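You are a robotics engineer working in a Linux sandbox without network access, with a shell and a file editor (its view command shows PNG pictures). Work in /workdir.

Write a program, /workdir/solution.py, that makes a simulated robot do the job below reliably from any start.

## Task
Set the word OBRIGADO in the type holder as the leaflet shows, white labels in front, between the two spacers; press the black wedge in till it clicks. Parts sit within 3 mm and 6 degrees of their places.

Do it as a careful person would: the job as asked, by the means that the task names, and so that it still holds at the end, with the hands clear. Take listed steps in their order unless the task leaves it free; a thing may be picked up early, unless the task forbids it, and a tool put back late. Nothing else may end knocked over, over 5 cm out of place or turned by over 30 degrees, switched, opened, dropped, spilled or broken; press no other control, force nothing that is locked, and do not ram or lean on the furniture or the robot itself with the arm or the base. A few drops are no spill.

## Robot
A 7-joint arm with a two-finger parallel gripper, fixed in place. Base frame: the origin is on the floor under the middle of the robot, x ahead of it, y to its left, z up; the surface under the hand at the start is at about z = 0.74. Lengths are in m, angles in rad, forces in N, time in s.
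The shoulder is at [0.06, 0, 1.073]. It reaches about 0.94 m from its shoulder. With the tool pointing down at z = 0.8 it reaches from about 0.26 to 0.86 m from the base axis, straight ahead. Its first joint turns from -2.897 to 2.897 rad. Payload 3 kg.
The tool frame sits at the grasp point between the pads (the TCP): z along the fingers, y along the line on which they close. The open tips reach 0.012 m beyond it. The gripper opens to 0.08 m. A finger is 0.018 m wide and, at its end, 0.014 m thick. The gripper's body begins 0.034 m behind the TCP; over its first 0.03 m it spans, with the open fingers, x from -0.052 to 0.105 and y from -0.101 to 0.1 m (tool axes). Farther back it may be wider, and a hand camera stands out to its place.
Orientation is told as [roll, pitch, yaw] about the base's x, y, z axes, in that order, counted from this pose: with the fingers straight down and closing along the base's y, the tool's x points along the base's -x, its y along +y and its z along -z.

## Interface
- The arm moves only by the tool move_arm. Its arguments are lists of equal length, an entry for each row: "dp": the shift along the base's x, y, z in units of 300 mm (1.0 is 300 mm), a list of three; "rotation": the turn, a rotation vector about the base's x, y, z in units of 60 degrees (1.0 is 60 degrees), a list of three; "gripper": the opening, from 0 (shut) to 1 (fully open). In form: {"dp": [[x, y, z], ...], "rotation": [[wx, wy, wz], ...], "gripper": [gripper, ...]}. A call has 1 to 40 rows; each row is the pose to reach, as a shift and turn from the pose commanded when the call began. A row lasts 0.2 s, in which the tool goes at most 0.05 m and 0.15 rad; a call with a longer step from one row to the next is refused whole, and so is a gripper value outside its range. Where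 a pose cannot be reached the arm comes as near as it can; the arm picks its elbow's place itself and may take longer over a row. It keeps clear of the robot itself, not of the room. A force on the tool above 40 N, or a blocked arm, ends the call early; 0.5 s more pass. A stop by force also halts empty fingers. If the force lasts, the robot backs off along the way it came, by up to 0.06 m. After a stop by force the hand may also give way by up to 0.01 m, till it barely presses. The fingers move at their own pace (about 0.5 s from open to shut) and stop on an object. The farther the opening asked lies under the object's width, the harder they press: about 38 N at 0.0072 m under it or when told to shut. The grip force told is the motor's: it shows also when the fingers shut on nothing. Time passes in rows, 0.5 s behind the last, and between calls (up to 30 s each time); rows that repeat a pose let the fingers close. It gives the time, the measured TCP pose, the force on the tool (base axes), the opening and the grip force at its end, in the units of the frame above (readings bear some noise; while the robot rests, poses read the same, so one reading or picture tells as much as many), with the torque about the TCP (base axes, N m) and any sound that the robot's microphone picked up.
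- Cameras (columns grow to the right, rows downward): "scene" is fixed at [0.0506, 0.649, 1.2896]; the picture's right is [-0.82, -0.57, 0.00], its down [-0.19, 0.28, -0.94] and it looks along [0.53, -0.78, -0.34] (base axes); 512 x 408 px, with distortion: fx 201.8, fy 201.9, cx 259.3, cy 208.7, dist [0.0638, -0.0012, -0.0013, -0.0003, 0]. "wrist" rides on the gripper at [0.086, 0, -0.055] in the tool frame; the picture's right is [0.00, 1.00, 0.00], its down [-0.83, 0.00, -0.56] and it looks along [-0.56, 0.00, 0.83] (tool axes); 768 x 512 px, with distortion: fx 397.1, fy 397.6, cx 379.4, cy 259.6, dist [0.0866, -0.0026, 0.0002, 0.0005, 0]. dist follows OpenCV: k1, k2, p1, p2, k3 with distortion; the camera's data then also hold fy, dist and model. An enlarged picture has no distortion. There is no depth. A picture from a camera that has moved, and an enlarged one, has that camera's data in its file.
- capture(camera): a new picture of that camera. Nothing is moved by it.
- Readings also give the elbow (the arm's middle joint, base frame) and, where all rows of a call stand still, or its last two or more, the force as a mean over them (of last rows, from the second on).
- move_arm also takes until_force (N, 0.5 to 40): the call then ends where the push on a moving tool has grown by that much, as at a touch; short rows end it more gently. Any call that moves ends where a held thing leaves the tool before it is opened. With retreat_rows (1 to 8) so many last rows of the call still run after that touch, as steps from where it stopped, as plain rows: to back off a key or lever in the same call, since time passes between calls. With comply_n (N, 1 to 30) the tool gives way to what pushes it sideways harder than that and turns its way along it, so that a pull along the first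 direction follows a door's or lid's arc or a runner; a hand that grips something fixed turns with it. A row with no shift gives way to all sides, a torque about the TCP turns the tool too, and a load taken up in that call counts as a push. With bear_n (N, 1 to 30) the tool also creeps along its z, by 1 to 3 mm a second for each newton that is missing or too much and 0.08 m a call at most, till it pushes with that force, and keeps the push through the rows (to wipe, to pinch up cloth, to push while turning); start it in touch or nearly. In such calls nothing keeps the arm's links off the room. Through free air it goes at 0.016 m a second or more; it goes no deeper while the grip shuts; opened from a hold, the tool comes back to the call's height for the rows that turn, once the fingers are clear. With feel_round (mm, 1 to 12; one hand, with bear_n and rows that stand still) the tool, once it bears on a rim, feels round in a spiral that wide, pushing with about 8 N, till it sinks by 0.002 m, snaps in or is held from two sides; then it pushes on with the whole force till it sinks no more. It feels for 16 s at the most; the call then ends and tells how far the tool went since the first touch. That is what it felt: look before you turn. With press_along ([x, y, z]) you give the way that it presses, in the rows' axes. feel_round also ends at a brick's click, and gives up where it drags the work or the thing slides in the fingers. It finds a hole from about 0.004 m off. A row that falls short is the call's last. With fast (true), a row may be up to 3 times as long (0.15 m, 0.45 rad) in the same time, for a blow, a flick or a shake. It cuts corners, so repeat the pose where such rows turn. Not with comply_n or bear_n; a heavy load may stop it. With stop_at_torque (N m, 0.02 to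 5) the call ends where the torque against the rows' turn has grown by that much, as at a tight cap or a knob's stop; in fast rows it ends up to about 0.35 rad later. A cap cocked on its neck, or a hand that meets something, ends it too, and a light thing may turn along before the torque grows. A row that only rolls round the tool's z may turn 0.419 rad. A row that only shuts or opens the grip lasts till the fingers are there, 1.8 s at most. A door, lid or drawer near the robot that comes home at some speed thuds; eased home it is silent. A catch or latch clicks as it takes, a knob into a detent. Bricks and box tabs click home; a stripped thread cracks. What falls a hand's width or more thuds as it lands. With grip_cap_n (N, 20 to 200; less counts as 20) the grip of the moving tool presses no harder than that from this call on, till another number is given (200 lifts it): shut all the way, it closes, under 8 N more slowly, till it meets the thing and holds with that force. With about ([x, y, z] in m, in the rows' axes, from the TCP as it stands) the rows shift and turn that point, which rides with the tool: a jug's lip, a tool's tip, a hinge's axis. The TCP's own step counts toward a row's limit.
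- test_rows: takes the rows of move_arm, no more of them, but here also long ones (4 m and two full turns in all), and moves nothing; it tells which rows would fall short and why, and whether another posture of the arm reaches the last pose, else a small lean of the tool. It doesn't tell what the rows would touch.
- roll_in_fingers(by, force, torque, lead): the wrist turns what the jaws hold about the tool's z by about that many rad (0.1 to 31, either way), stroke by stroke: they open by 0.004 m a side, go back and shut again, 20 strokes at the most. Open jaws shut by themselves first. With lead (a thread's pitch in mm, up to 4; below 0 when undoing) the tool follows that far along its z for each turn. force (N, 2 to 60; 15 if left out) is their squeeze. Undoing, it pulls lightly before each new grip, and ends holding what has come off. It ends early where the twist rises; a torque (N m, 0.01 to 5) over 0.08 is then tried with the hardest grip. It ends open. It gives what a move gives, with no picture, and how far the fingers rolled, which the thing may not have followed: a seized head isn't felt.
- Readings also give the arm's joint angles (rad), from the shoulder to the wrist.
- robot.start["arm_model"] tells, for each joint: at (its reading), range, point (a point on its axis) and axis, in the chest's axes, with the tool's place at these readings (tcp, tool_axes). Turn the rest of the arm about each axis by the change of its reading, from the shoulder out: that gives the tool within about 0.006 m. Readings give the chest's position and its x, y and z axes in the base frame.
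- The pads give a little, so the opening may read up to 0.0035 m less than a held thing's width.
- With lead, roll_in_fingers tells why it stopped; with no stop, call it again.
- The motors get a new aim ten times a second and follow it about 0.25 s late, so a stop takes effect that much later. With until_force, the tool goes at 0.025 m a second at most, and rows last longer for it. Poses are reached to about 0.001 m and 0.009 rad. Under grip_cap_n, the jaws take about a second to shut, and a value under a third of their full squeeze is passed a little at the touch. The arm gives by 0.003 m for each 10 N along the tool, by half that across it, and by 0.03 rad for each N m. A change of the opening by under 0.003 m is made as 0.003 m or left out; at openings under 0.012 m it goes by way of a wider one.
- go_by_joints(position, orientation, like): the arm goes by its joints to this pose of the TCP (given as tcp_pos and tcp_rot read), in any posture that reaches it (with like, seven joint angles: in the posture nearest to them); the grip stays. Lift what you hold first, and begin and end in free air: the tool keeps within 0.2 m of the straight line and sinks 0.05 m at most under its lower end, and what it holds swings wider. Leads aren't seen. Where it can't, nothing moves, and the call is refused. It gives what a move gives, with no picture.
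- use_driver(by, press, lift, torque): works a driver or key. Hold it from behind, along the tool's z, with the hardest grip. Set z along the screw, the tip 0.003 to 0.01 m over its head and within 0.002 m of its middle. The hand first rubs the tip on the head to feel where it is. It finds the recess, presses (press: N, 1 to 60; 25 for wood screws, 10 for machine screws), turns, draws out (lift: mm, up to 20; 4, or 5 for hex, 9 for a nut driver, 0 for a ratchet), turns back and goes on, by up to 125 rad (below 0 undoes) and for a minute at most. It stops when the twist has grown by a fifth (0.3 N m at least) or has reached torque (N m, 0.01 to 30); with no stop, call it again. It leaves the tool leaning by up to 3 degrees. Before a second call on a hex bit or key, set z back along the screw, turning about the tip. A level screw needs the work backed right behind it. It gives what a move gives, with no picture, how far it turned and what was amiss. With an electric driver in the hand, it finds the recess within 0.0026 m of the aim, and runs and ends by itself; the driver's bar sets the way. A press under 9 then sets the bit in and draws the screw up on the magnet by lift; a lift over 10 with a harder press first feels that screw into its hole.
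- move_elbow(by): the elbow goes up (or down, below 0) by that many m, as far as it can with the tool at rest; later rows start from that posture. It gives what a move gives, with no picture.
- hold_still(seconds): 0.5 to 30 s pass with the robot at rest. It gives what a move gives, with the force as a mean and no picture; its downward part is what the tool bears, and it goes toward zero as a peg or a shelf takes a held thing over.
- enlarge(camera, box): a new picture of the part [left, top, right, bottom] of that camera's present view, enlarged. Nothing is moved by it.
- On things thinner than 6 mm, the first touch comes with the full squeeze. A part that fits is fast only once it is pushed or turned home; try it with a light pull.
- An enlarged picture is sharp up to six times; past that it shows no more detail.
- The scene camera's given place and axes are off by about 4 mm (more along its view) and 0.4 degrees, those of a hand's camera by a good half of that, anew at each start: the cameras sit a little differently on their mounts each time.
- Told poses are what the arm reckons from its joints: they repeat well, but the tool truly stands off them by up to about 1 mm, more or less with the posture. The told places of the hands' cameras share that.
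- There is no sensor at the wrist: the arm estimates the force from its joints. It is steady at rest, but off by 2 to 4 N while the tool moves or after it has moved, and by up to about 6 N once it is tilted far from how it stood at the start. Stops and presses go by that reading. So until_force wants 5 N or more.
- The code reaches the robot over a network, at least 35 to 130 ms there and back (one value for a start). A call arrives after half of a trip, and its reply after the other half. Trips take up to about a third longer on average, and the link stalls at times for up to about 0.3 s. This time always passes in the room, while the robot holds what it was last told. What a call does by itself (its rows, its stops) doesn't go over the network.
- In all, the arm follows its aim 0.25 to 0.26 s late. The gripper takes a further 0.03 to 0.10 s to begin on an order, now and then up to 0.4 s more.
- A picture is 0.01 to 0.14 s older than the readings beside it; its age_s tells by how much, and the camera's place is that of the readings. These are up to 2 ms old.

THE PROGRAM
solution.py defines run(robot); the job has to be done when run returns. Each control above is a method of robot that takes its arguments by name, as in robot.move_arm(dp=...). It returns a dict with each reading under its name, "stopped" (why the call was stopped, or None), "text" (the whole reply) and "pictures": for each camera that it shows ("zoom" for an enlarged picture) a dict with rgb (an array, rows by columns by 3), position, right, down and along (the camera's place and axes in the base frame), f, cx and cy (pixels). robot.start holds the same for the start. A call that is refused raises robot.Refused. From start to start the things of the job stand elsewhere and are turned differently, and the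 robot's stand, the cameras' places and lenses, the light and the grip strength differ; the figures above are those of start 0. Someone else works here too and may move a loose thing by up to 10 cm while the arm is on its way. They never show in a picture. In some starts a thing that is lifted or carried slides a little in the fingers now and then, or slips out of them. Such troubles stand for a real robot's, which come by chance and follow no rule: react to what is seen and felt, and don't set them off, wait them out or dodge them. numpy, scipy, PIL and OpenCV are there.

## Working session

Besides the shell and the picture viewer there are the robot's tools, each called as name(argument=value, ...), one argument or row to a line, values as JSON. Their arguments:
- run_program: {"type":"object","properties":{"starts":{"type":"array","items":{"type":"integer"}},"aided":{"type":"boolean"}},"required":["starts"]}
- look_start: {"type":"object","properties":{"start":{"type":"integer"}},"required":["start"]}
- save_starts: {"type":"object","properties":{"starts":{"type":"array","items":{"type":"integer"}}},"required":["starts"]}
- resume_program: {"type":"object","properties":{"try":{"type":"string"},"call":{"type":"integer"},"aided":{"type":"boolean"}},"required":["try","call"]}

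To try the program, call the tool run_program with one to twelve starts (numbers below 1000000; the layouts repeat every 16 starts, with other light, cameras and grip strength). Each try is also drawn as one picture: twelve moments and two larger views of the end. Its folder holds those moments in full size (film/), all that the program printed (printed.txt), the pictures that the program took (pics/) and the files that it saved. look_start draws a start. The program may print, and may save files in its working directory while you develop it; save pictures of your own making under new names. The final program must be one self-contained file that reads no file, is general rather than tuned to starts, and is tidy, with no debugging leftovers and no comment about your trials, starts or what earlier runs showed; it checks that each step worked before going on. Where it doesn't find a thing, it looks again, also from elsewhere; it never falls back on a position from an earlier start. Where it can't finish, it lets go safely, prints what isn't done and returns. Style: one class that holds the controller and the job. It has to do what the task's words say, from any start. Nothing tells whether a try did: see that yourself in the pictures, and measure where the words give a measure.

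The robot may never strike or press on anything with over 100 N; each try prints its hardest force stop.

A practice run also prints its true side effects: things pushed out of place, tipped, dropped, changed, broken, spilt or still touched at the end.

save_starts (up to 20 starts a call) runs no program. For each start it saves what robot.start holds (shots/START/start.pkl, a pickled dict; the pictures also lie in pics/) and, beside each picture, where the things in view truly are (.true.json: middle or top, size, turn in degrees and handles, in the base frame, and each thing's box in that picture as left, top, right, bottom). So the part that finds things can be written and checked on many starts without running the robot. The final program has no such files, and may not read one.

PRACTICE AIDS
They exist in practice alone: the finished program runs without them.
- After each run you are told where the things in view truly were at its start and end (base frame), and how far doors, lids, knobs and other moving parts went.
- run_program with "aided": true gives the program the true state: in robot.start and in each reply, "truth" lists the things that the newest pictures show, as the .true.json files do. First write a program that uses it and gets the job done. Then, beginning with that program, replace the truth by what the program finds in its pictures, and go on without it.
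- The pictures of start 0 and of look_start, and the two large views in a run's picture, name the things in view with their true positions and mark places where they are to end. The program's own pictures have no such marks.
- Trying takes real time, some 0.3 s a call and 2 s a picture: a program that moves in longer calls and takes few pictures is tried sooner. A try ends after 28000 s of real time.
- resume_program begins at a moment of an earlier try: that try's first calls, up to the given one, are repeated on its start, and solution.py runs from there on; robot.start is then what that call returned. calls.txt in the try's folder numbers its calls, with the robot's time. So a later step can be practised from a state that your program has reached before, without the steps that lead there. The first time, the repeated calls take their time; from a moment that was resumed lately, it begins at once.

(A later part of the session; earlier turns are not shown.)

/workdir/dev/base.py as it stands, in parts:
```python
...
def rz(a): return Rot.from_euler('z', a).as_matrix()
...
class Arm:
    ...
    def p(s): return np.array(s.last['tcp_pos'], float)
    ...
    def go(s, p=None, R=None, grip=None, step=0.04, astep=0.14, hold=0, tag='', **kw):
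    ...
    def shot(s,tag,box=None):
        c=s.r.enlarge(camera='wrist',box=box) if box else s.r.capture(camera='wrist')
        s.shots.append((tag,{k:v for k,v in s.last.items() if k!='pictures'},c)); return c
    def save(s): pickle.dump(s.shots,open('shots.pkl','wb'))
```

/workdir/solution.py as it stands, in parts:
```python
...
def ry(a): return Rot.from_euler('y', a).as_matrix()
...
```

run_program(
  starts=[0],
  aided=true,
)

```text
start 0: the program ran to its end; ended at 150 s after 142 calls; force stops 0; side effects: none; picture: runs/005_start0/film.png
truly, at the start (base frame, m): type spacer middle [0.536, 0.317, 0.749], turned -74.0 degrees; letter o type middle [0.763, -0.021, 0.76], turned -76.0 degrees; letter b type middle [0.745, 0.342, 0.76], turned -92.0 degrees; letter r type middle [0.709, -0.035, 0.76], turned -76.0 degrees; letter i type middle [0.687, 0.296, 0.76], turned -92.0 degrees; letter g type middle [0.689, 0.345, 0.76], turned -92.0 degrees; letter a type middle [0.747, 0.391, 0.76], turned -92.0 degrees; letter d type middle [0.743, 0.293, 0.76], turned -92.0 degrees; letter o type middle [0.774, -0.069, 0.76], turned -76.0 degrees; type spacer middle [0.625, 0.341, 0.749], turned 91.0 degrees; type wedge middle [0.729, 0.15, 0.748], turned 51.0 degrees; letter p type middle [0.697, 0.013, 0.76], turned -76.0 degrees
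truly, at the end (base frame, m): type spacer middle [0.593, 0.23, 0.774], turned -90.0 degrees; letter o type middle [0.593, 0.214, 0.776], turned -90.0 degrees; letter b type middle [0.593, 0.198, 0.776], turned -90.0 degrees; letter r type middle [0.593, 0.182, 0.776], turned -90.0 degrees; letter i type middle [0.593, 0.159, 0.776], turned -90.0 degrees; letter g type middle [0.689, 0.341, 0.76], turned -98.0 degrees; letter a type middle [0.593, 0.14, 0.776], turned -90.0 degrees; letter d type middle [0.593, 0.123, 0.776], turned -90.0 degrees; letter o type middle [0.593, 0.106, 0.776], turned -90.0 degrees; type spacer middle [0.593, 0.09, 0.774], turned 90.0 degrees; type wedge middle [0.729, 0.15, 0.748], turned 51.0 degrees; letter p type middle [0.697, 0.013, 0.76], turned -76.0 degrees; letter l type middle [0.751, 0.026, 0.76], turned -76.0 degrees; dark type rack middle [0.736, -0.028, 0.745], turned -76.0 degrees; light type rack middle [0.717, 0.343, 0.745], turned -92.0 degrees; letter e type middle [0.691, 0.394, 0.76], turned -92.0 degrees
0.593, 0.182, 0.776], -90.0, 0), ('letter i type', [0.593, 0.159, 0.776], -90.0, 0), ('letter a type', [0.593, 0.14, 0.776], -90.0, 0), ('letter d type', [0.593, 0.123, 0.776], -90.0, 0), ('letter o type', [0.593, 0.105, 0.776], -90.0, 0)]
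== type spacer
over [0.6251 0.3375 0.82  ] -> [0.625, 0.3384, 0.8198] [0.005, 0.0, 1.589] F [0.2, -1.3, -0.4] w 0.0344 0.0 None t 137.4 
down [0.6251 0.3375 0.7605] -> [0.6255, 0.3381, 0.7615] [0.004, -0.003, 1.59] F [-0.6, 0.3, -1.3] w 0.0344 0.1 None t 138.5 
shut [0.6251 0.3375 0.7605] -> [0.6254, 0.3381, 0.7603] [0.004, -0.003, 1.59] F [-0.9, 0.3, -1.5] w 0.0192 38.1 None t 139.9 {'mean force': [-0.77, 0.24, -1.41]}
lift [0.6251 0.3375 0.82  ] -> [0.6249, 0.3375, 0.8199] [0.005, -0.003, 1.588] F [-0.7, 0.5, -2.1] w 0.0192 38.0 None t 140.9 
carry [0.5934 0.0816 0.82  ] -> [0.593, 0.0814, 0.8201] [0.0, -0.002, 1.574] F [-0.9, 1.3, -0.2] w 0.0192 37.9 None t 142.8 
hover [0.5934 0.0816 0.7965] -> [0.5929, 0.0817, 0.7966] [-0.002, 0.0, 1.576] F [-1.0, -0.3, -0.9] w 0.0192 38.0 None t 144.0 
seat [0.5934 0.0816 0.7835] -> [0.5938, 0.0818, 0.7913] [-0.002, 0.0, 1.574] F [-2.9, -0.4, 4.8] w 0.0192 38.1 stopped in row 4: the force on the tool changed by as much as was asked; the commanded pose now lies on the row's line, as far along as the tool got t 145.5 {'stopped in row 4': "the force on the tool changed by as much as was asked; the commanded pose now lies on the row's line, as far along as the tool got"}
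ease [0.5938 0.0818 0.7918] -> [0.5937, 0.0818, 0.7913] [-0.002, 0.0, 1.574] F [0.2, 0.3, -0.8] w 0.0192 38.0 None t 146.3 
slide [0.5938 0.0868 0.7918] -> [0.5935, 0.0865, 0.7921] [-0.002, 0.0, 1.576] F [0.1, -1.6, -0.3] w 0.0192 37.7 None t 147.5 
contact s 0.05279999999999999 expected 0.0557
open [0.5938 0.0868 0.7918] -> [0.5935, 0.0865, 0.7921] [-0.004, 0.0, 1.576] F [0.2, -1.1, -0.4] w 0.03 0.0 None t 148.6 {'mean force': [0.2, -1.21, -0.33]}
up [0.5938 0.0868 0.83  ] -> [0.5931, 0.0872, 0.8301] [-0.004, 0.0, 1.574] F [1.0, -0.2, -1.3] w 0.03 0.0 None t 149.6 
[('type spacer', [0.593, 0.23, 0.774], -90.0, 0), ('letter o type', [0.593, 0.214, 0.776], -90.0, 0), ('letter b type', [0.593, 0.198, 0.776], -90.0, 0), ('letter r type', [0.593, 0.182, 0.776], -90.0, 0), ('letter i type', [0.593, 0.159, 0.776], -90.0, 0), ('letter a type', [0.593, 0.14, 0.776], -90.0, 0), ('letter d type', [0.593, 0.123, 0.776], -90.0, 0), ('letter o type', [0.593, 0.106, 0.776], -90.0, 0), ('type spacer', [0.593, 0.09, 0.774], 90.0, 0)]
```

```bash
cd /workdir; grep -E "^(==|shut|lift|carry|hover|seat|slide|contact)" runs/005_start0/printed.txt | sed -E "s/\{.*//; s/stopped in row ([0-9]+): (.{25}).* t /STOP\1 \2 t /; s/^([a-z]+) \[[^]]*\] ->/\1/" | cut -c1-150 | head -56; python3 - <<'EOF'
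import cv2,numpy as np,pickle
S=pickle.load(open('/workdir/runs/005_start0/shots.pkl','rb'))
g=lambda s: list(s[2]['pictures'].values())[0]['rgb'][...,::-1]
h=[cv2.resize(g(s),(512,341),interpolation=cv2.INTER_AREA) for s in S if s[0] in('held','empty')]
f=[cv2.resize(g(s),(512,341),interpolation=cv2.INTER_AREA) for s in S if s[0] in('set',)]
h=h[:8]+[f[-1]]
cv2.imwrite('/workdir/view/a.png',np.vstack([np.hstack(h[i:i+3]) for i in range(0,9,3)]))
EOF
```

```text
== type spacer
shut [0.5369, 0.3141, 0.7607] [0.002, 0.002, 1.85] F [-0.6, 0.1, 0.0] w 0.0192 37.7 None t 7.0 
lift [0.5368, 0.3135, 0.8202] [0.004, 0.002, 1.85] F [0.6, -0.5, -1.8] w 0.0192 38.5 None t 7.9 
carry [0.5936, 0.2243, 0.8202] [0.002, 0.0, 1.572] F [-0.6, 0.3, -1.3] w 0.0192 37.9 None t 9.1 
hover [0.5931, 0.2246, 0.7965] [0.0, 0.0, 1.574] F [-0.5, 0.0, 0.1] w 0.0192 38.1 None t 10.2 
seat [0.5936, 0.225, 0.7849] [0.002, 0.0, 1.574] F [-0.7, -0.2, 1.3] w 0.0192 38.0 None t 11.8 
slide [0.5936, 0.2275, 0.785] [0.002, 0.0, 1.574] F [-1.3, -1.9, -0.6] w 0.0192 38.4 STOP3 the force on the tool cha t 14.2 
contact s -0.08820000000000003 expected -0.0873
== letter o type
shut [0.7629, -0.0227, 0.7681] [-0.004, 0.0, 1.812] F [-0.2, 1.1, -0.2] w 0.0196 37.9 None t 22.7 
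lift [0.7622, -0.0221, 0.8187] [-0.004, 0.0, 1.812] F [0.6, -0.3, -1.7] w 0.0196 38.2 None t 23.6 
carry [0.5928, 0.2101, 0.8193] [0.002, 0.0, 1.567] F [0.8, 0.2, -1.7] w 0.0196 38.2 None t 25.8 
hover [0.5923, 0.2108, 0.7956] [0.004, 0.0, 1.569] F [-0.2, 0.3, -0.8] w 0.0196 38.4 None t 27.0 
seat [0.5933, 0.2111, 0.7847] [0.002, 0.0, 1.569] F [-1.4, 0.7, 0.9] w 0.0196 38.3 STOP4 the force on the tool cha t 28.8 
slide [0.5933, 0.2132, 0.7852] [0.004, 0.002, 1.569] F [-0.5, -4.5, 0.3] w 0.0196 38.0 None t 30.7 
contact s -0.07390000000000001 expected -0.0733
== letter b type
shut [0.7448, 0.3389, 0.7682] [-0.005, 0.0, 1.538] F [-0.5, 0.8, -0.6] w 0.0192 37.8 None t 37.4 
lift [0.7443, 0.3381, 0.8185] [-0.003, 0.0, 1.538] F [-0.6, 0.1, -2.3] w 0.0192 37.9 None t 38.4 
carry [0.5929, 0.1924, 0.8194] [0.0, -0.003, 1.567] F [-0.5, -0.1, -1.2] w 0.0192 37.9 None t 40.3 
hover [0.5932, 0.1924, 0.7964] [-0.002, -0.003, 1.567] F [-1.0, 0.4, 0.2] w 0.0192 38.2 None t 41.5 
seat [0.5932, 0.1926, 0.7844] [0.0, -0.003, 1.567] F [-0.9, 0.8, 0.7] w 0.0192 37.9 STOP4 the force on the tool cha t 43.4 
slide [0.5933, 0.1947, 0.7846] [0.0, -0.003, 1.567] F [-1.1, -0.9, 0.3] w 0.0192 37.9 STOP3 the force on the tool cha t 45.7 
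contact s -0.055400000000000026 expected -0.0553
== letter r type
shut [0.7094, -0.038, 0.7686] [-0.002, 0.0, 1.817] F [-0.2, 0.2, -0.6] w 0.0192 37.8 None t 52.5 
lift [0.7093, -0.038, 0.8201] [-0.002, 0.001, 1.817] F [-0.6, 0.1, -1.6] w 0.0192 37.8 None t 53.5 
carry [0.5934, 0.1776, 0.8201] [-0.005, 0.003, 1.578] F [0.4, -0.7, -0.2] w 0.0192 37.6 None t 55.5 
hover [0.5929, 0.1779, 0.7971] [-0.005, 0.002, 1.578] F [-0.9, 0.3, -0.9] w 0.0192 38.1 None t 56.6 
seat [0.5935, 0.1778, 0.7873] [-0.003, 0.002, 1.578] F [-1.2, -0.3, 0.1] w 0.0192 38.3 STOP4 the force on the tool cha t 58.4 
slide [0.5934, 0.1797, 0.7873] [-0.005, 0.003, 1.576] F [-0.1, -0.8, -0.8] w 0.0192 37.6 STOP3 the force on the tool cha t 60.7 
contact s -0.04040000000000001 expected -0.0403
== letter i type
shut [0.6866, 0.2912, 0.7687] [-0.003, 0.0, 1.536] F [-0.9, -0.2, -1.4] w 0.0192 37.6 None t 66.8 
lift [0.6868, 0.291, 0.8203] [-0.002, 0.0, 1.534] F [0.1, -0.2, -1.1] w 0.0192 37.8 None t 67.9 
carry [0.5941, 0.1631, 0.8198] [0.004, 0.002, 1.569] F [-0.7, -0.5, -0.9] w 0.0192 38.3 None t 70.0 
hover [0.5933, 0.1628, 0.7963] [0.002, 0.002, 1.569] F [0.4, 0.4, -1.0] w 0.0192 37.8 None t 71.9 
seat [0.5932, 0.1628, 0.7846] [0.002, 0.002, 1.569] F [-0.4, -0.3, 0.3] w 0.0192 37.6 STOP4 the force on the tool cha t 73.8 
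slide [0.5934, 0.1656, 0.7851] [0.004, 0.003, 1.567] F [-0.3, -5.6, 0.4] w 0.0192 37.9 None t 75.7 
contact s -0.02630000000000001 expected -0.025300000000000003
== letter g type
shut [0.6889, 0.3431, 0.7684] [0.0, -0.002, 1.538] F [-0.9, 0.5, -0.1] w 0.0192 38.2 None t 82.7 
lift [0.6891, 0.343, 0.8202] [0.0, -0.002, 1.538] F [-0.8, 0.1, -1.9] w 0.0089 0.1 None t 83.6 
carry [0.6872, 0.339, 0.8191] [0.0, -0.002, 1.538] F [-1.5, 0.9, -1.0] w 0.0 27.5 STOP1 the held thing left the t t 84.2 
hover [0.5944, 0.1523, 0.7996] [-0.003, -0.005, 1.538] F [1.7, 3.1, 4.5] w 0.0 27.6 None t 87.2 
seat [0.5931, 0.1518, 0.7998] [0.0, -0.002, 1.538] F [0.1, 0.0, 1.1] w 0.0 27.0 STOP2 the force on the tool cha t 88.4 
slide [0.5932, 0.1562, 0.7996] [0.0, -0.002, 1.538] F [-0.5, 0.0, -0.4] w 0.0 27.8 None t 90.3 
contact s -0.01690000000000002 expected -0.014300000000000004
== letter a type
shut [0.7472, 0.3895, 0.768] [-0.002, -0.002, 1.537] F [-1.2, -0.3, 0.2] w 0.0196 37.9 None t 97.0 
lift [0.7471, 0.3897, 0.8194] [0.0, -0.002, 1.537] F [0.0, -0.6, -1.9] w 0.0196 38.1 None t 98.2 
carry [0.5937, 0.1343, 0.8199] [-0.003, 0.002, 1.567] F [0.2, 0.2, -2.2] w 0.0196 38.5 None t 100.5 
hover [0.5939, 0.1341, 0.7962] [0.0, 0.002, 1.567] F [-1.3, 0.1, -0.9] w 0.0196 37.8 None t 101.7 
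seat [0.5936, 0.1342, 0.7911] [0.0, 0.002, 1.567] F [-1.5, -0.2, 0.3] w 0.0196 38.5 STOP4 the force on the tool cha t 103.2 
slide [0.5937, 0.1392, 0.7912] [0.0, 0.002, 1.567] F [-0.7, -0.5, -1.9] w 0.0196 38.1 None t 105.1 
contact s 9.999999999999766e-05 expected 0.0026999999999999975
```

View /workdir/view/a.png

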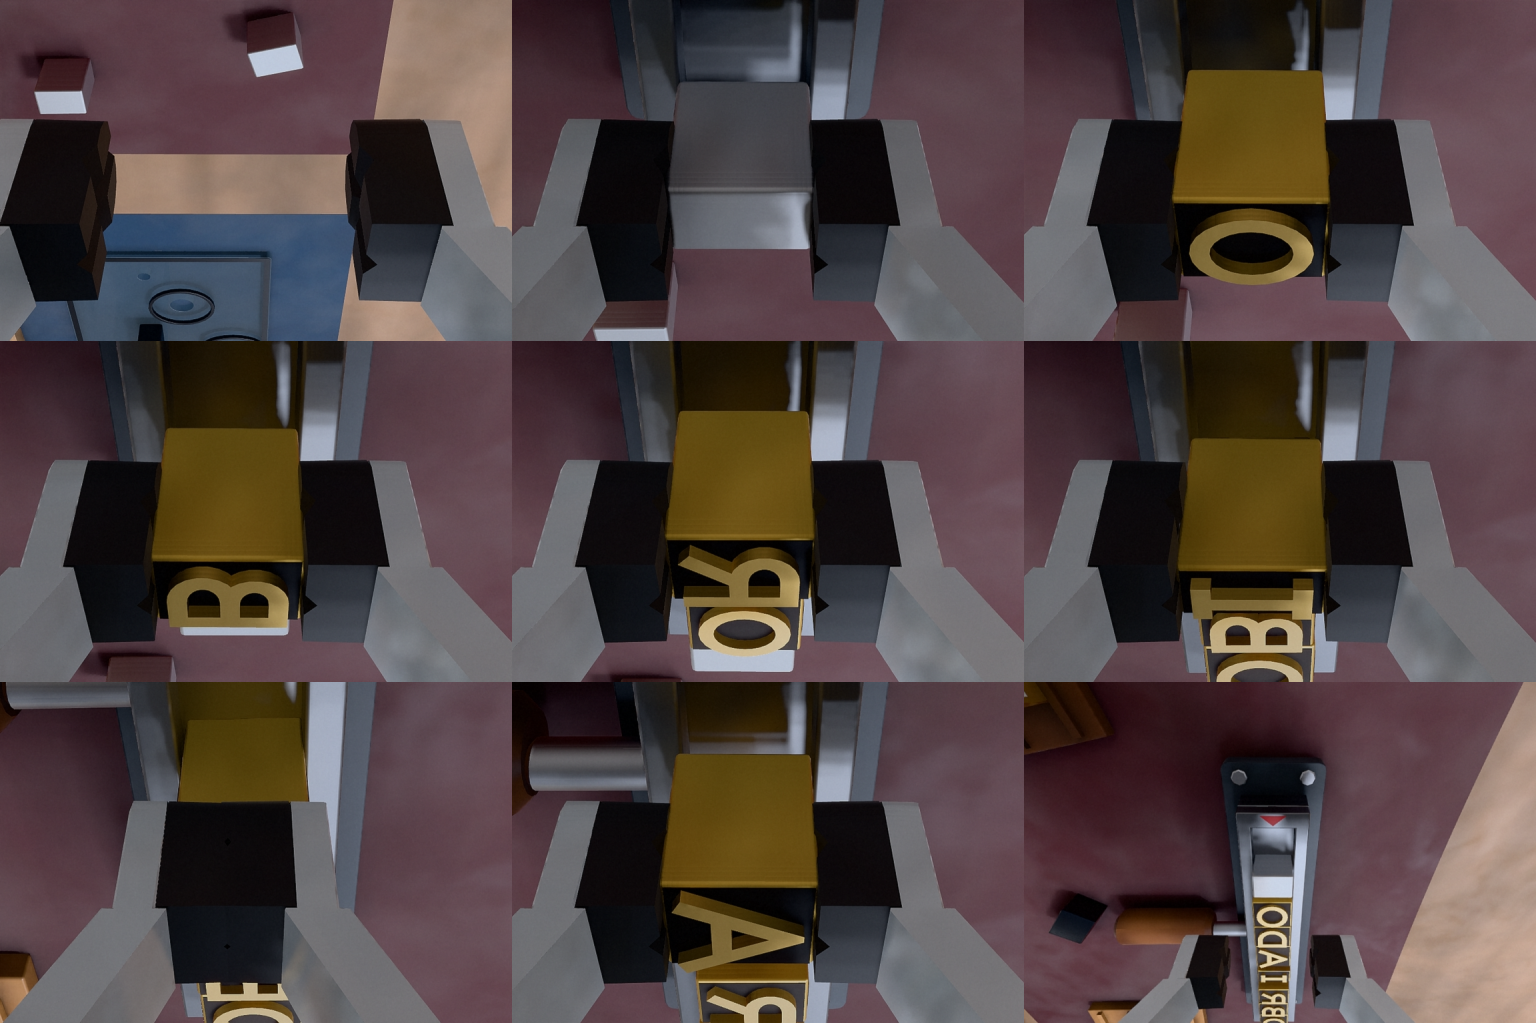

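```bash
cd /workdir && cat > dev/log.sh <<'EOF'
#!/bin/bash
sed -E "s/\{'mean force.*//; s/\{'stopped in.*//; s/stopped in row ([0-9]+): (.{25}).* t /STOP\1 \2 t /; s/^([a-z0-9]+) \[[^]]*\] ->/\1/" $1 | cut -c1-${2:-170}
EOF
chmod +x dev/log.sh; dev/log.sh runs/005_start0/printed.txt | grep -E "^(==|hover|seat|slide)" | tail -12
cat dev/base.py > solution.py; cat >> solution.py <<'EOF'
def run(robot):
    a = Arm(robot)
    T=robot.start['truth']
    def get(n): return [t for t in T if n in t['name']]
    H=np.array([0.5934,0.1498,0.772]); u=np.array([0,-1.,0]); RH=rz(np.pi/2)
    t=get('spacer')[0]; w=0.014; yaw=np.radians(t['yaw']); R=rz(yaw+np.pi)
    g=np.array(t['centre']); g[2]=0.7605
    a.go([g[0],g[1],0.82],R,grip=0.034,tag='over'); a.go(g,step=0.02,tag='down'); a.go(grip=0,tag='shut',hold=2); a.go([g[0],g[1],0.82],tag='lift')
    a.go([H[0],H[1],0.82],RH)
    for s in (-0.06,0.06):
      for dv in (-1.6,-1.2,-0.8,-0.4,0,0.4,0.8,1.2,1.6):
        q=H+u*s+[dv/1000,0,0]; q[2]=0.7955
        a.go(q,tag='hover',hold=1)
        a.go(q-Z*0.0085,step=0.003,until_force=6,tag='seat%.1f'%dv)
        a.go(q,tag='up')
    q=H+u*0.06; q[2]=0.7955; a.go(q); q[0]-=0.0003; q[2]=0.786; a.go(q,step=0.003,until_force=6,tag='in')
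    for d in (0.002,-0.002):
        for k in (0.25,0.5,0.75,1):
            a.go(q+[d*k,0,0],tag='side',hold=2)
    a.go(q)
    a.go(q+u*0.03,step=0.003,until_force=6,tag='end')
    a.go(q-u*0.13,step=0.03,tag='other')
    a.go(q-u*0.15,step=0.003,until_force=6,tag='end')
EOF
```

```text
== letter d type
hover [0.593, 0.1161, 0.7968] [-0.004, 0.0, 1.574] F [-0.5, 0.0, -0.6] w 0.0192 37.6 None t 115.5 
seat [0.5929, 0.1161, 0.7845] [-0.004, -0.002, 1.576] F [-1.5, -0.1, 1.9] w 0.0192 37.9 None t 117.0 
slide [0.5934, 0.1203, 0.7844] [-0.004, 0.0, 1.576] F [-1.0, -0.4, -0.6] w 0.0192 38.0 None t 119.0 
== letter o type
hover [0.5935, 0.0998, 0.7962] [-0.002, -0.007, 1.576] F [-0.4, -0.1, -1.7] w 0.0196 37.5 None t 130.0 
seat [0.5933, 0.0997, 0.7844] [-0.002, -0.007, 1.575] F [-0.7, 0.4, 1.4] w 0.0196 37.7 None t 131.5 
slide [0.5935, 0.1041, 0.7845] [0.0, -0.005, 1.576] F [-0.9, -1.4, -0.8] w 0.0196 37.9 None t 133.4 
== type spacer
hover [0.5929, 0.0817, 0.7966] [-0.002, 0.0, 1.576] F [-1.0, -0.3, -0.9] w 0.0192 38.0 None t 144.0 
seat [0.5938, 0.0818, 0.7913] [-0.002, 0.0, 1.574] F [-2.9, -0.4, 4.8] w 0.0192 38.1 STOP4 the force on the tool cha t 145.5 
slide [0.5935, 0.0865, 0.7921] [-0.002, 0.0, 1.576] F [0.1, -1.6, -0.3] w 0.0192 37.7 None t 147.5 
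```

run_program(
  starts=[0],
  aided=true,
)

```text
start 0: the program ran to its end; ended at 81 s after 73 calls; force stops 0; side effects: type spacer is still touched; picture: runs/006_start0/film.png
truly, at the start (base frame, m): type spacer middle [0.536, 0.317, 0.749], turned -74.0 degrees; letter o type middle [0.763, -0.021, 0.76], turned -76.0 degrees; letter b type middle [0.745, 0.342, 0.76], turned -92.0 degrees; letter r type middle [0.709, -0.035, 0.76], turned -76.0 degrees; letter i type middle [0.687, 0.296, 0.76], turned -92.0 degrees; letter g type middle [0.689, 0.345, 0.76], turned -92.0 degrees; letter a type middle [0.747, 0.391, 0.76], turned -92.0 degrees; letter d type middle [0.743, 0.293, 0.76], turned -92.0 degrees; letter o type middle [0.774, -0.069, 0.76], turned -76.0 degrees; type spacer middle [0.625, 0.341, 0.749], turned 91.0 degrees; type wedge middle [0.729, 0.15, 0.748], turned 51.0 degrees; letter p type middle [0.697, 0.013, 0.76], turned -76.0 degrees
truly, at the end (base frame, m): type spacer middle [0.593, 0.23, 0.775], turned -90.0 degrees; letter b type middle [0.745, 0.342, 0.76], turned -92.0 degrees; letter i type middle [0.687, 0.296, 0.76], turned -92.0 degrees; letter g type middle [0.689, 0.345, 0.76], turned -92.0 degrees; letter a type middle [0.747, 0.391, 0.76], turned -92.0 degrees; letter d type middle [0.743, 0.293, 0.76], turned -92.0 degrees; type spacer middle [0.625, 0.341, 0.749], turned 91.0 degrees; light type rack middle [0.717, 0.343, 0.745], turned -92.0 degrees; letter e type middle [0.691, 0.394, 0.76], turned -92.0 degrees; dark type rack middle [0.736, -0.028, 0.745], turned -76.0 degrees; spacer sleeve middle [0.709, 0.525, 0.76], turned -90.0 degrees; clear lock plate middle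 [0.593, 0.565, 0.748], turned -90.0 degrees; spindle knob middle [0.769, 0.523, 0.782], turned -90.0 degrees; type leaflet middle [0.93, 0.106, 0.873], turned -91.0 degrees; knob board middle [0.743, 0.555, 0.757], turned -90.0 degrees; spacer sleeve middle [0.709, 0.585, 0.76], turned -90.0 degrees
7, -1.9] w 0.0192 37.7 None t 63.2 
in [0.5931 0.0898 0.786 ] -> [0.5933, 0.0902, 0.7858] [0.0, 0.0, 1.574] F [-0.2, -0.4, 0.9] w 0.0192 37.7 None t 64.5 
side [0.5936 0.0898 0.786 ] -> [0.5933, 0.0902, 0.7861] [0.0, 0.0, 1.574] F [-0.3, -0.5, 1.0] w 0.0192 38.4 None t 65.7 {'mean force': [-0.22, -0.47, 1.0]}
side [0.5941 0.0898 0.786 ] -> [0.5933, 0.0902, 0.786] [0.0, 0.0, 1.574] F [-0.2, -0.6, 0.9] w 0.0192 38.1 None t 66.9 {'mean force': [-0.21, -0.49, 0.97]}
side [0.5946 0.0898 0.786 ] -> [0.5935, 0.0901, 0.7857] [0.002, 0.0, 1.574] F [-3.0, -0.2, 1.0] w 0.0192 37.7 None t 68.0 {'mean force': [-3.05, -0.21, 1.12]}
side [0.5951 0.0898 0.786 ] -> [0.5935, 0.0901, 0.7856] [0.004, 0.0, 1.574] F [-3.0, -0.2, 0.9] w 0.0192 37.9 None t 69.2 {'mean force': [-2.99, -0.25, 1.01]}
side [0.5926 0.0898 0.786 ] -> [0.5926, 0.0902, 0.7859] [-0.002, 0.0, 1.574] F [-0.4, -0.6, 0.3] w 0.0192 37.9 None t 70.4 {'mean force': [-0.14, -0.77, 0.31]}
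side [0.5921 0.0898 0.786 ] -> [0.5926, 0.0902, 0.7859] [0.0, 0.0, 1.574] F [-0.7, -0.6, 0.5] w 0.0192 38.1 None t 71.5 {'mean force': [-0.6, -0.6, 0.42]}
side [0.5916 0.0898 0.786 ] -> [0.5925, 0.09, 0.7861] [-0.005, 0.0, 1.572] F [3.0, -0.5, -0.5] w 0.0192 37.5 None t 72.7 {'mean force': [2.97, -0.41, -0.47]}
side [0.5911 0.0898 0.786 ] -> [0.5925, 0.09, 0.7862] [-0.005, 0.0, 1.572] F [2.9, -0.5, -0.4] w 0.0192 37.9 None t 73.8 {'mean force': [2.98, -0.46, -0.37]}
 [0.5931 0.0898 0.786 ] -> [0.5926, 0.09, 0.7861] [0.0, 0.0, 1.574] F [-0.1, -0.2, -0.3] w 0.0192 37.2 None t 74.6 
end [0.5931 0.0598 0.786 ] -> [0.5928, 0.0707, 0.7859] [-0.002, 0.0, 1.574] F [-0.9, 0.5, -0.7] w 0.0192 38.2 stopped in row 9: the force on the tool changed by as much as was asked; the commanded pose now lies on the row's line, as far along as the tool got t 77.0 {'stopped in row 9': "the force on the tool changed by as much as was asked; the commanded pose now lies on the row's line, as far along as the tool got"}
other [0.5931 0.2198 0.786 ] -> [0.5927, 0.22, 0.7859] [-0.002, 0.002, 1.574] F [0.3, -0.3, -1.8] w 0.0192 38.0 None t 78.6 
end [0.5931 0.2398 0.786 ] -> [0.5934, 0.2313, 0.7861] [-0.002, 0.0, 1.574] F [-0.8, -0.9, -0.8] w 0.0192 38.4 stopped in row 7: the force on the tool changed by as much as was asked; the commanded pose now lies on the row's line, as far along as the tool got t 80.6 {'stopped in row 7': "the force on the tool changed by as much as was asked; the commanded pose now lies on the row's line, as far along as the tool got"}
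```

```bash
cd /workdir && dev/log.sh runs/006_start0/printed.txt | grep -E "^seat" | sed -E "s/\[[^]]*\] ->//" | cut -c1-110
```

```text
seat-1.6  [0.5915, 0.2098, 0.7927] [0.0, 0.0, 1.574] F [-0.6, 0.5, 0.0] w 0.0192 38.1 STOP3 the force on the t
seat-1.2  [0.5928, 0.2105, 0.7868] [-0.002, 0.0, 1.574] F [-1.1, -0.5, -0.4] w 0.0192 38.0 None t 13.7 
seat-0.8  [0.593, 0.2102, 0.7872] [-0.002, 0.0, 1.574] F [0.1, 0.3, -0.9] w 0.0192 37.7 None t 16.5 
seat-0.4  [0.5931, 0.2102, 0.7873] [-0.002, 0.0, 1.574] F [-1.4, -0.1, -0.7] w 0.0192 38.0 None t 19.4 
seat0.0  [0.5934, 0.2101, 0.7865] [-0.002, 0.0, 1.574] F [-1.0, -0.8, -0.6] w 0.0192 38.2 None t 22.3 
seat0.4  [0.5948, 0.2106, 0.7927] [0.0, 0.0, 1.574] F [-0.2, -0.6, 0.0] w 0.0192 37.7 STOP3 the force on the t
seat0.8  [0.5937, 0.2093, 0.7916] [-0.002, 0.0, 1.574] F [-0.8, 0.6, 0.0] w 0.0192 37.9 STOP3 the force on the
seat1.2  [0.5942, 0.21, 0.7925] [0.0, 0.0, 1.574] F [-0.9, -0.2, -0.5] w 0.0192 38.2 STOP3 the force on the to
seat1.6  [0.5958, 0.2094, 0.7924] [0.0, 0.0, 1.574] F [-0.3, 1.1, -0.5] w 0.0192 37.9 STOP3 the force on the t
seat-1.6  [0.5911, 0.0898, 0.7923] [0.0, 0.0, 1.574] F [-0.8, 0.5, 0.4] w 0.0192 38.3 STOP3 the force on the t
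seat-1.2  [0.5925, 0.0902, 0.7873] [-0.002, 0.0, 1.574] F [1.3, -0.5, -0.2] w 0.0192 38.0 None t 40.8 
seat-0.8  [0.5929, 0.0898, 0.7872] [0.0, 0.0, 1.574] F [-0.3, -0.5, 1.1] w 0.0192 38.3 None t 43.6 
seat-0.4  [0.5931, 0.0894, 0.7871] [0.0, 0.0, 1.574] F [-1.0, 0.2, 0.8] w 0.0192 38.1 None t 46.5 
seat0.0  [0.5936, 0.0903, 0.7914] [0.0, 0.0, 1.574] F [-0.6, -0.3, 0.3] w 0.0192 37.8 STOP3 the force on the t
seat0.4  [0.5937, 0.0894, 0.7917] [0.0, 0.0, 1.574] F [0.2, 0.0, -0.5] w 0.0192 37.9 STOP3 the force on the to
seat0.8  [0.5946, 0.0899, 0.7921] [0.0, 0.0, 1.574] F [0.5, 1.2, 1.4] w 0.0192 38.0 STOP3 the force on the too
seat1.2  [0.594, 0.0893, 0.7919] [-0.002, 0.0, 1.574] F [-0.6, -0.9, -0.6] w 0.0192 38.5 STOP3 the force on th
seat1.6  [0.5953, 0.09, 0.7921] [0.0, 0.0, 1.574] F [0.4, -0.2, -0.7] w 0.0192 38.2 STOP3 the force on the too
```

```bash
cd /workdir
cat dev/base.py > solution.py; cat >> solution.py <<'EOF'
def run(robot):
    a = Arm(robot)
    T=robot.start['truth']
    def get(n,T=T): return [t for t in T if n in t['name']]
    H=np.array([0.5929,0.1503,0.772]); u=np.array([0,-1.,0]); RH=rz(np.pi/2)
    seq=[get('spacer')[0],get('letter o')[0],get('letter b')[0],get('letter r')[0],get('letter i')[0],get('letter g')[0],get('letter a')[0],get('letter d')[0],get('letter o')[1],get('spacer')[1]]
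    s=-0.087
    a.go([0.55,0.2,0.9],RH,grip=0.034)
    for t in seq:
      while True:
        w,_,h=t['size']; yaw=np.radians(t['yaw'])
        if 'spacer' in t['name'] and np.sin(yaw)>0: yaw+=np.pi
        R=rz(yaw+np.pi); ex=np.array([np.cos(yaw),np.sin(yaw),0]); off=max(0,0.0105-w/2)
        g=np.array(t['centre'])+ex*off; g[2]=t['foot_top_z'][0]+0.0205
        print('==',t['name'])
        a.go([g[0],g[1],0.82],R,grip=0.034,tag='over')
        a.go(g,step=0.02,tag='down')
        a.go(grip=0,tag='shut',hold=2)
        a.go([g[0],g[1],0.82],tag='lift')
        q=H+u*(s+w/2+off+0.002); q[2]=0.772+0.0205+0.004
        if a.last['grip_width']>0.017: a.go([q[0],q[1],0.82],RH,tag='carry')
        if a.last['grip_width']<0.017:
            a.go(a.ap+Z*0.08,grip=0.08); c=a.shot('lost')
            t=min(get(t['name'],c['truth']),key=lambda x:np.linalg.norm(np.array(x['centre'])-g)); print('lost',t); continue
        for dv in (0,0.0005,-0.0005,0.001,-0.001):
            a.go(q+[dv,0,0],step=0.02,tag='hover',hold=1)
            a.go(a.ap-Z*0.013,step=0.004,until_force=6,tag='seat')
            if a.p[2]<0.7905: break
        a.go(a.ap+Z*0.0005,tag='ease')
        a.go(a.ap-u*0.005,step=0.002,until_force=6,tag='slide')
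        print('contact s',(a.p-H)@u-off-w/2,'expected',s)
        a.go(grip=0.030,tag='open',hold=1)
        a.go([*a.ap[:2],0.83],tag='up')
        s+=w
        break
    c=a.shot('set')
    print('WEDGE')
    t=get('wedge',a.r.start['truth'])[0]; yaw=np.radians(51)
    g=np.array(t['centre']); g[2]=0.7545
    a.go([g[0],g[1],0.83],rz(yaw+np.pi-2*np.pi*0),grip=0.034,tag='over') if False else a.go([g[0],g[1],0.83],rz(yaw),grip=0.034,tag='over')
    a.go(g,step=0.02,tag='down'); a.go(grip=0,hold=2,tag='shut'); a.go([g[0],g[1],0.83],tag='lift'); a.shot('w0',[234,312,534,512])
    S=np.array([0.42,0.15,0.7545])
    a.go(S+Z*0.07,rz(np.pi/2),tag='carry'); a.go(S+Z*0.005); a.go(S-Z*0.002,step=0.003,until_force=6,tag='put'); a.go(grip=0.036,hold=1); a.go(S+Z*0.07)
    print(get('wedge',a.shot('w1')['truth']))
    a.save()
EOF
```

```text
(no output)
```

run_program(
  starts=[0],
  aided=true,
)

```text
start 0: the program ran to its end; ended at 174 s after 138 calls; force stops 1, the hardest at 40 N; side effects: none; picture: runs/007_start0/film.png
truly, at the start (base frame, m): type spacer middle [0.536, 0.317, 0.749], turned -74.0 degrees; letter o type middle [0.763, -0.021, 0.76], turned -76.0 degrees; letter b type middle [0.745, 0.342, 0.76], turned -92.0 degrees; letter r type middle [0.709, -0.035, 0.76], turned -76.0 degrees; letter i type middle [0.687, 0.296, 0.76], turned -92.0 degrees; letter g type middle [0.689, 0.345, 0.76], turned -92.0 degrees; letter a type middle [0.747, 0.391, 0.76], turned -92.0 degrees; letter d type middle [0.743, 0.293, 0.76], turned -92.0 degrees; letter o type middle [0.774, -0.069, 0.76], turned -76.0 degrees; type spacer middle [0.625, 0.341, 0.749], turned 91.0 degrees; type wedge middle [0.729, 0.15, 0.748], turned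 51.0 degrees; letter p type middle [0.697, 0.013, 0.76], turned -76.0 degrees
truly, at the end (base frame, m): type spacer middle [0.592, 0.236, 0.779], turned 145.0 degrees; letter o type middle [0.593, 0.217, 0.776], turned -90.0 degrees; letter b type middle [0.593, 0.201, 0.776], turned -90.0 degrees; letter r type middle [0.593, 0.186, 0.776], turned -90.0 degrees; letter g type middle [0.593, 0.158, 0.776], turned -90.0 degrees; letter a type middle [0.593, 0.141, 0.776], turned -90.0 degrees; letter d type middle [0.593, 0.123, 0.776], turned -90.0 degrees; letter o type middle [0.593, 0.106, 0.776], turned -90.0 degrees; type wedge middle [0.419, 0.15, 0.748], turned 90.0 degrees; letter p type middle [0.697, 0.013, 0.76], turned -76.0 degrees; letter l type middle [0.751, 0.026, 0.76], turned -76.0 degrees; light type rack middle [0.717, 0.343, 0.745], turned -92.0 degrees; letter e type middle [0.691, 0.393, 0.76], turned -92.0 degrees; dark type rack middle [0.736, -0.028, 0.745], turned -76.0 degrees
0, -1.7, 3.5] w 0.0192 37.9 None t 159.7 {'stops so far': '1, the hardest at 40 N'}
contact s 0.053499999999999985 expected 0.05600000000000001
open [0.5929 0.0868 0.784 ] -> [0.5923, 0.0873, 0.7844] [0.004, -0.002, 1.571] F [-1.6, 1.6, 0.9] w 0.03 0.0 None t 160.8 {'mean force': [-1.97, 0.48, 2.06], 'stops so far': '1, the hardest at 40 N'}
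up [0.5929 0.0868 0.83  ] -> [0.5921, 0.0868, 0.83] [0.004, -0.002, 1.569] F [-0.8, 0.0, -1.8] w 0.03 0.2 None t 161.8 {'stops so far': '1, the hardest at 40 N'}
WEDGE
over [0.729 0.15  0.83 ] -> [0.7285, 0.1499, 0.8299] [0.002, 0.003, 0.885] F [-0.2, 1.0, -0.5] w 0.034 0.0 None t 163.6 {'stops so far': '1, the hardest at 40 N'}
down [0.729  0.15   0.7545] -> [0.7285, 0.1503, 0.7541] [0.002, 0.003, 0.887] F [-0.5, 0.2, 0.7] w 0.034 0.0 None t 165.0 {'stops so far': '1, the hardest at 40 N'}
shut [0.729  0.15   0.7545] -> [0.7284, 0.1502, 0.7543] [0.002, 0.003, 0.887] F [-0.6, 0.9, 0.1] w 0.0196 37.8 None t 166.3 {'mean force': [-0.56, 0.71, 0.19], 'stops so far': '1, the hardest at 40 N'}
lift [0.729 0.15  0.83 ] -> [0.7288, 0.1502, 0.8303] [0.002, 0.003, 0.887] F [-1.6, 0.5, -1.2] w 0.0196 38.2 None t 167.4 {'stops so far': '1, the hardest at 40 N'}
carry [0.42   0.15   0.8245] -> [0.4189, 0.1489, 0.8241] [0.0, -0.003, 1.571] F [-0.7, 0.3, -1.1] w 0.0196 38.3 None t 169.7 {'stops so far': '1, the hardest at 40 N'}
 [0.42   0.15   0.7595] -> [0.4194, 0.1498, 0.7594] [0.0, -0.003, 1.569] F [-1.3, 1.0, -1.2] w 0.0196 38.2 None t 170.7 {'stops so far': '1, the hardest at 40 N'}
put [0.42   0.15   0.7525] -> [0.419, 0.1498, 0.754] [0.002, -0.002, 1.569] F [0.0, -0.7, 0.1] w 0.0196 38.3 stopped in row 3: the force on the tool changed by as much as was asked; the commanded pose now lies on the row's line, as far along as the tool got t 172.1 {'stops so far': '1, the hardest at 40 N', 'stopped in row 3': "the force on the tool changed by as much as was asked; the commanded pose now lies on the row's line, as far along as the tool got"}
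 [0.419  0.1498 0.754 ] -> [0.419, 0.1498, 0.754] [0.002, -0.002, 1.569] F [0.4, -0.6, 0.3] w 0.0355 0.0 None t 173.2 {'mean force': [0.37, -0.55, 0.32], 'stops so far': '1, the hardest at 40 N'}
 [0.42   0.15   0.8245] -> [0.4204, 0.1504, 0.8246] [0.0, -0.003, 1.569] F [-0.2, 1.1, -1.7] w 0.0355 0.0 None t 174.2 {'stops so far': '1, the hardest at 40 N'}
[{'name': 'type wedge', 'centre': [0.419, 0.15, 0.748], 'size': [0.016, 0.02, 0.032], 'yaw': 90.0, 'tilt': 90, 'foot_top_z': [0.74, 0.756]}]
```

```bash
cd /workdir && sed -i "s/s\/\\\\{'stopped in.\*\/\/;/s\/\\\\{'stop.*\/\/;/" dev/log.sh; dev/log.sh runs/007_start0/printed.txt 135 | grep -vE "^(over|down|open|up|ease|contact|carry|hover)" | head -44 | sed -E 's/\[[-0-9., ]*\] F/F/'
```

```text
 [0.55 0.2  0.9 ] -> [0.5505, 0.2, 0.9] F [-1.1, 0.1, -0.3] w 0.0344 0.1 None t 3.0 
== type spacer
shut [0.5372, 0.3138, 0.7603] F [0.1, -0.2, -0.4] w 0.0192 37.8 None t 7.1 
lift [0.5367, 0.3133, 0.8196] F [-0.4, 0.2, -1.0] w 0.0192 38.3 None t 8.1 
 [0.5925 0.2253 0.8999] -> [0.5923, 0.2251, 0.9] F [-0.6, 0.7, -1.1] w 0.0799 0.1 None t 10.5 
lost {'name': 'type spacer', 'centre': [0.57, 0.297, 0.747], 'size': [0.014, 0.02, 0.019], 'yaw': -110.0, 'tilt': 90, 'foot_top_z': [0.
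== type spacer
shut [0.5687, 0.2936, 0.7603] F [-0.3, -0.3, 0.8] w 0.0189 38.0 None t 14.3 
lift [0.5681, 0.2931, 0.8199] F [-0.6, 0.1, -0.9] w 0.0189 37.8 None t 15.2 
seat [0.5927, 0.2248, 0.7924] F [-1.4, 1.2, -0.5] w 0.0189 37.9 STOP3 the force on the tool pas t 18.7 
seat [0.5935, 0.2246, 0.7915] F [-1.7, -0.5, 1.1] w 0.0189 38.1 STOP4 the force on the tool cha t 21.0 
seat [0.5922, 0.2249, 0.7922] F [-0.5, 0.1, -1.0] w 0.0189 38.4 STOP3 the force on the tool cha t 23.2 
seat [0.5938, 0.2249, 0.7923] F [-0.2, 0.6, 0.6] w 0.0189 38.2 STOP3 the force on the tool cha t 25.4 
seat [0.5921, 0.225, 0.7921] F [0.1, 0.4, 0.9] w 0.0189 37.2 STOP3 the force on the tool cha t 27.7 
slide [0.5925, 0.2297, 0.7923] F [-1.1, -0.5, 0.5] w 0.0189 37.7 None t 29.6 
== letter o type
shut [0.7633, -0.023, 0.7685] F [-1.3, 0.3, -0.5] w 0.0196 37.8 None t 36.4 
lift [0.763, -0.0229, 0.8197] F [0.2, 0.5, -2.4] w 0.0196 37.4 None t 37.3 
seat [0.5931, 0.2107, 0.7842] F [-2.0, -0.2, 3.0] w 0.0196 37.8 None t 43.6 
slide [0.593, 0.2162, 0.7845] F [-1.0, -0.2, 0.8] w 0.0196 38.1 None t 45.5 
== letter b type
shut [0.7446, 0.3386, 0.7686] F [0.2, -0.9, -0.8] w 0.0192 37.9 None t 51.9 
lift [0.7445, 0.3387, 0.8195] F [0.5, -0.1, -0.6] w 0.0192 37.8 None t 53.0 
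seat [0.5932, 0.1927, 0.7846] F [-0.9, -0.7, 0.6] w 0.0192 38.5 None t 57.3 
slide [0.5932, 0.1974, 0.7844] F [-1.1, 0.3, -2.3] w 0.0192 38.1 None t 59.2 
== letter r type
shut [0.7098, -0.0385, 0.7686] F [-0.7, -0.6, 1.3] w 0.0192 38.2 None t 65.8 
lift [0.7094, -0.0382, 0.8203] F [-0.2, -0.3, -2.1] w 0.0192 38.2 None t 66.8 
seat [0.5934, 0.178, 0.7848] F [-0.4, 0.1, 2.7] w 0.0192 38.0 None t 71.4 
slide [0.5935, 0.1822, 0.7848] F [-1.0, -2.2, 2.2] w 0.0192 38.3 None t 73.3 
== letter i type
shut [0.6866, 0.2913, 0.7686] F [-0.1, 0.9, -1.1] w 0.0192 38.4 None t 79.5 
lift [0.6864, 0.2902, 0.8191] F [0.0, -0.1, -1.6] w 0.0192 38.0 None t 80.5 
seat [0.5932, 0.1623, 0.7848] F [-1.5, 0.3, 2.0] w 0.0192 37.9 None t 84.5 
slide [0.5928, 0.1672, 0.7847] F [-0.1, -1.0, 3.0] w 0.0192 38.6 None t 86.4 
== letter g type
shut [0.6889, 0.3429, 0.7688] F [-0.5, 0.2, -0.5] w 0.0192 37.8 None t 93.0 
lift [0.6882, 0.3428, 0.8198] F [0.4, -0.5, -2.7] w 0.0192 38.0 None t 94.0 
seat [0.5933, 0.1516, 0.7858] F [0.0, 0.6, 0.7] w 0.0192 38.0 STOP4 the force on the tool cha t 98.5 
slide [0.593, 0.1562, 0.786] F [-0.7, -0.4, -0.7] w 0.0192 37.8 None t 100.4 
== letter a type
shut [0.7465, 0.3898, 0.7685] F [-0.8, 0.4, 0.1] w 0.0196 38.3 None t 107.4 
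lift [0.7464, 0.3896, 0.8194] F [0.1, 0.4, -3.1] w 0.0196 38.4 None t 108.4 
seat [0.5926, 0.1347, 0.7846] F [0.2, -0.2, 1.5] w 0.0196 37.9 None t 113.3 
```

```bash
cd /workdir
python3 - <<'EOF'
s=open('solution.py').read()
s=s.replace("    a.save()\n","")
s+='''
    # tip points to +y; tool x must point to the tip
    Y=rz(-np.pi/2); tip=np.array([0,1.,0]); C=np.array([0.419,0.150,0.748])
    R1=Y@ry(np.radians(50)); g=C-tip*0.013; g[2]=0.756
    a.go(g+Z*0.08,Y); a.go(g+Z*0.08,R1,tag='lean'); a.go(g+Z*0.02); a.go(g,step=0.005,until_force=6,tag='down'); a.shot('f0',[234,312,534,512])
    a.go(grip=0,hold=2,tag='shut'); a.go(g+Z*0.05,tag='lift'); a.shot('f1',[234,312,534,512])
    R2=Y@ry(np.radians(-35)); a.go(g+Z*0.05,R2,tag='flip')
    a.go(g+Z*0.02); a.go(g+Z*0.005,step=0.004,until_force=6,tag='stand'); print(get('wedge',a.shot('f2',[234,312,534,512])['truth']))
    a.go(grip=0.036,hold=2); a.go(a.ap+Z*0.06); a.go(a.ap+Z*0.02,rz(np.pi/2))
    t=get('wedge',a.shot('f3')['truth'])[0]; print(t)
    g=np.array(t['centre']); g[2]=0.74+0.031; g[1]-=0.002
    a.go(g+Z*0.04); a.go(g,step=0.01,until_force=6,tag='down'); a.go(grip=0,hold=2,tag='shut'); a.go([g[0],g[1],0.83],tag='lift')
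    q=H+u*(0.087-0.008+0.002); q[2]=0.83; a.go(q,tag='carry'); q[2]=0.772+0.031+0.004; a.go(q,hold=1,tag='hover'); a.shot('f4',[234,312,534,512])
    a.go(q-Z*0.014,step=0.003,until_force=8,tag='seat'); print(a.last['text'])
    for k in range(12):
        a.go(a.ap-Z*0.001,hold=2,tag='press')
        if a.last['stopped'] or 'click' in a.last['text']: print(a.last['text']); break
    a.go(a.p,tag='relax'); a.go(grip=0.034,hold=2); a.go(a.ap+Z*0.06); print(get('wedge',a.shot('f5')['truth']))
    a.save()
'''
open('solution.py','w').write(s)
EOF
```

```text
(no output)
```

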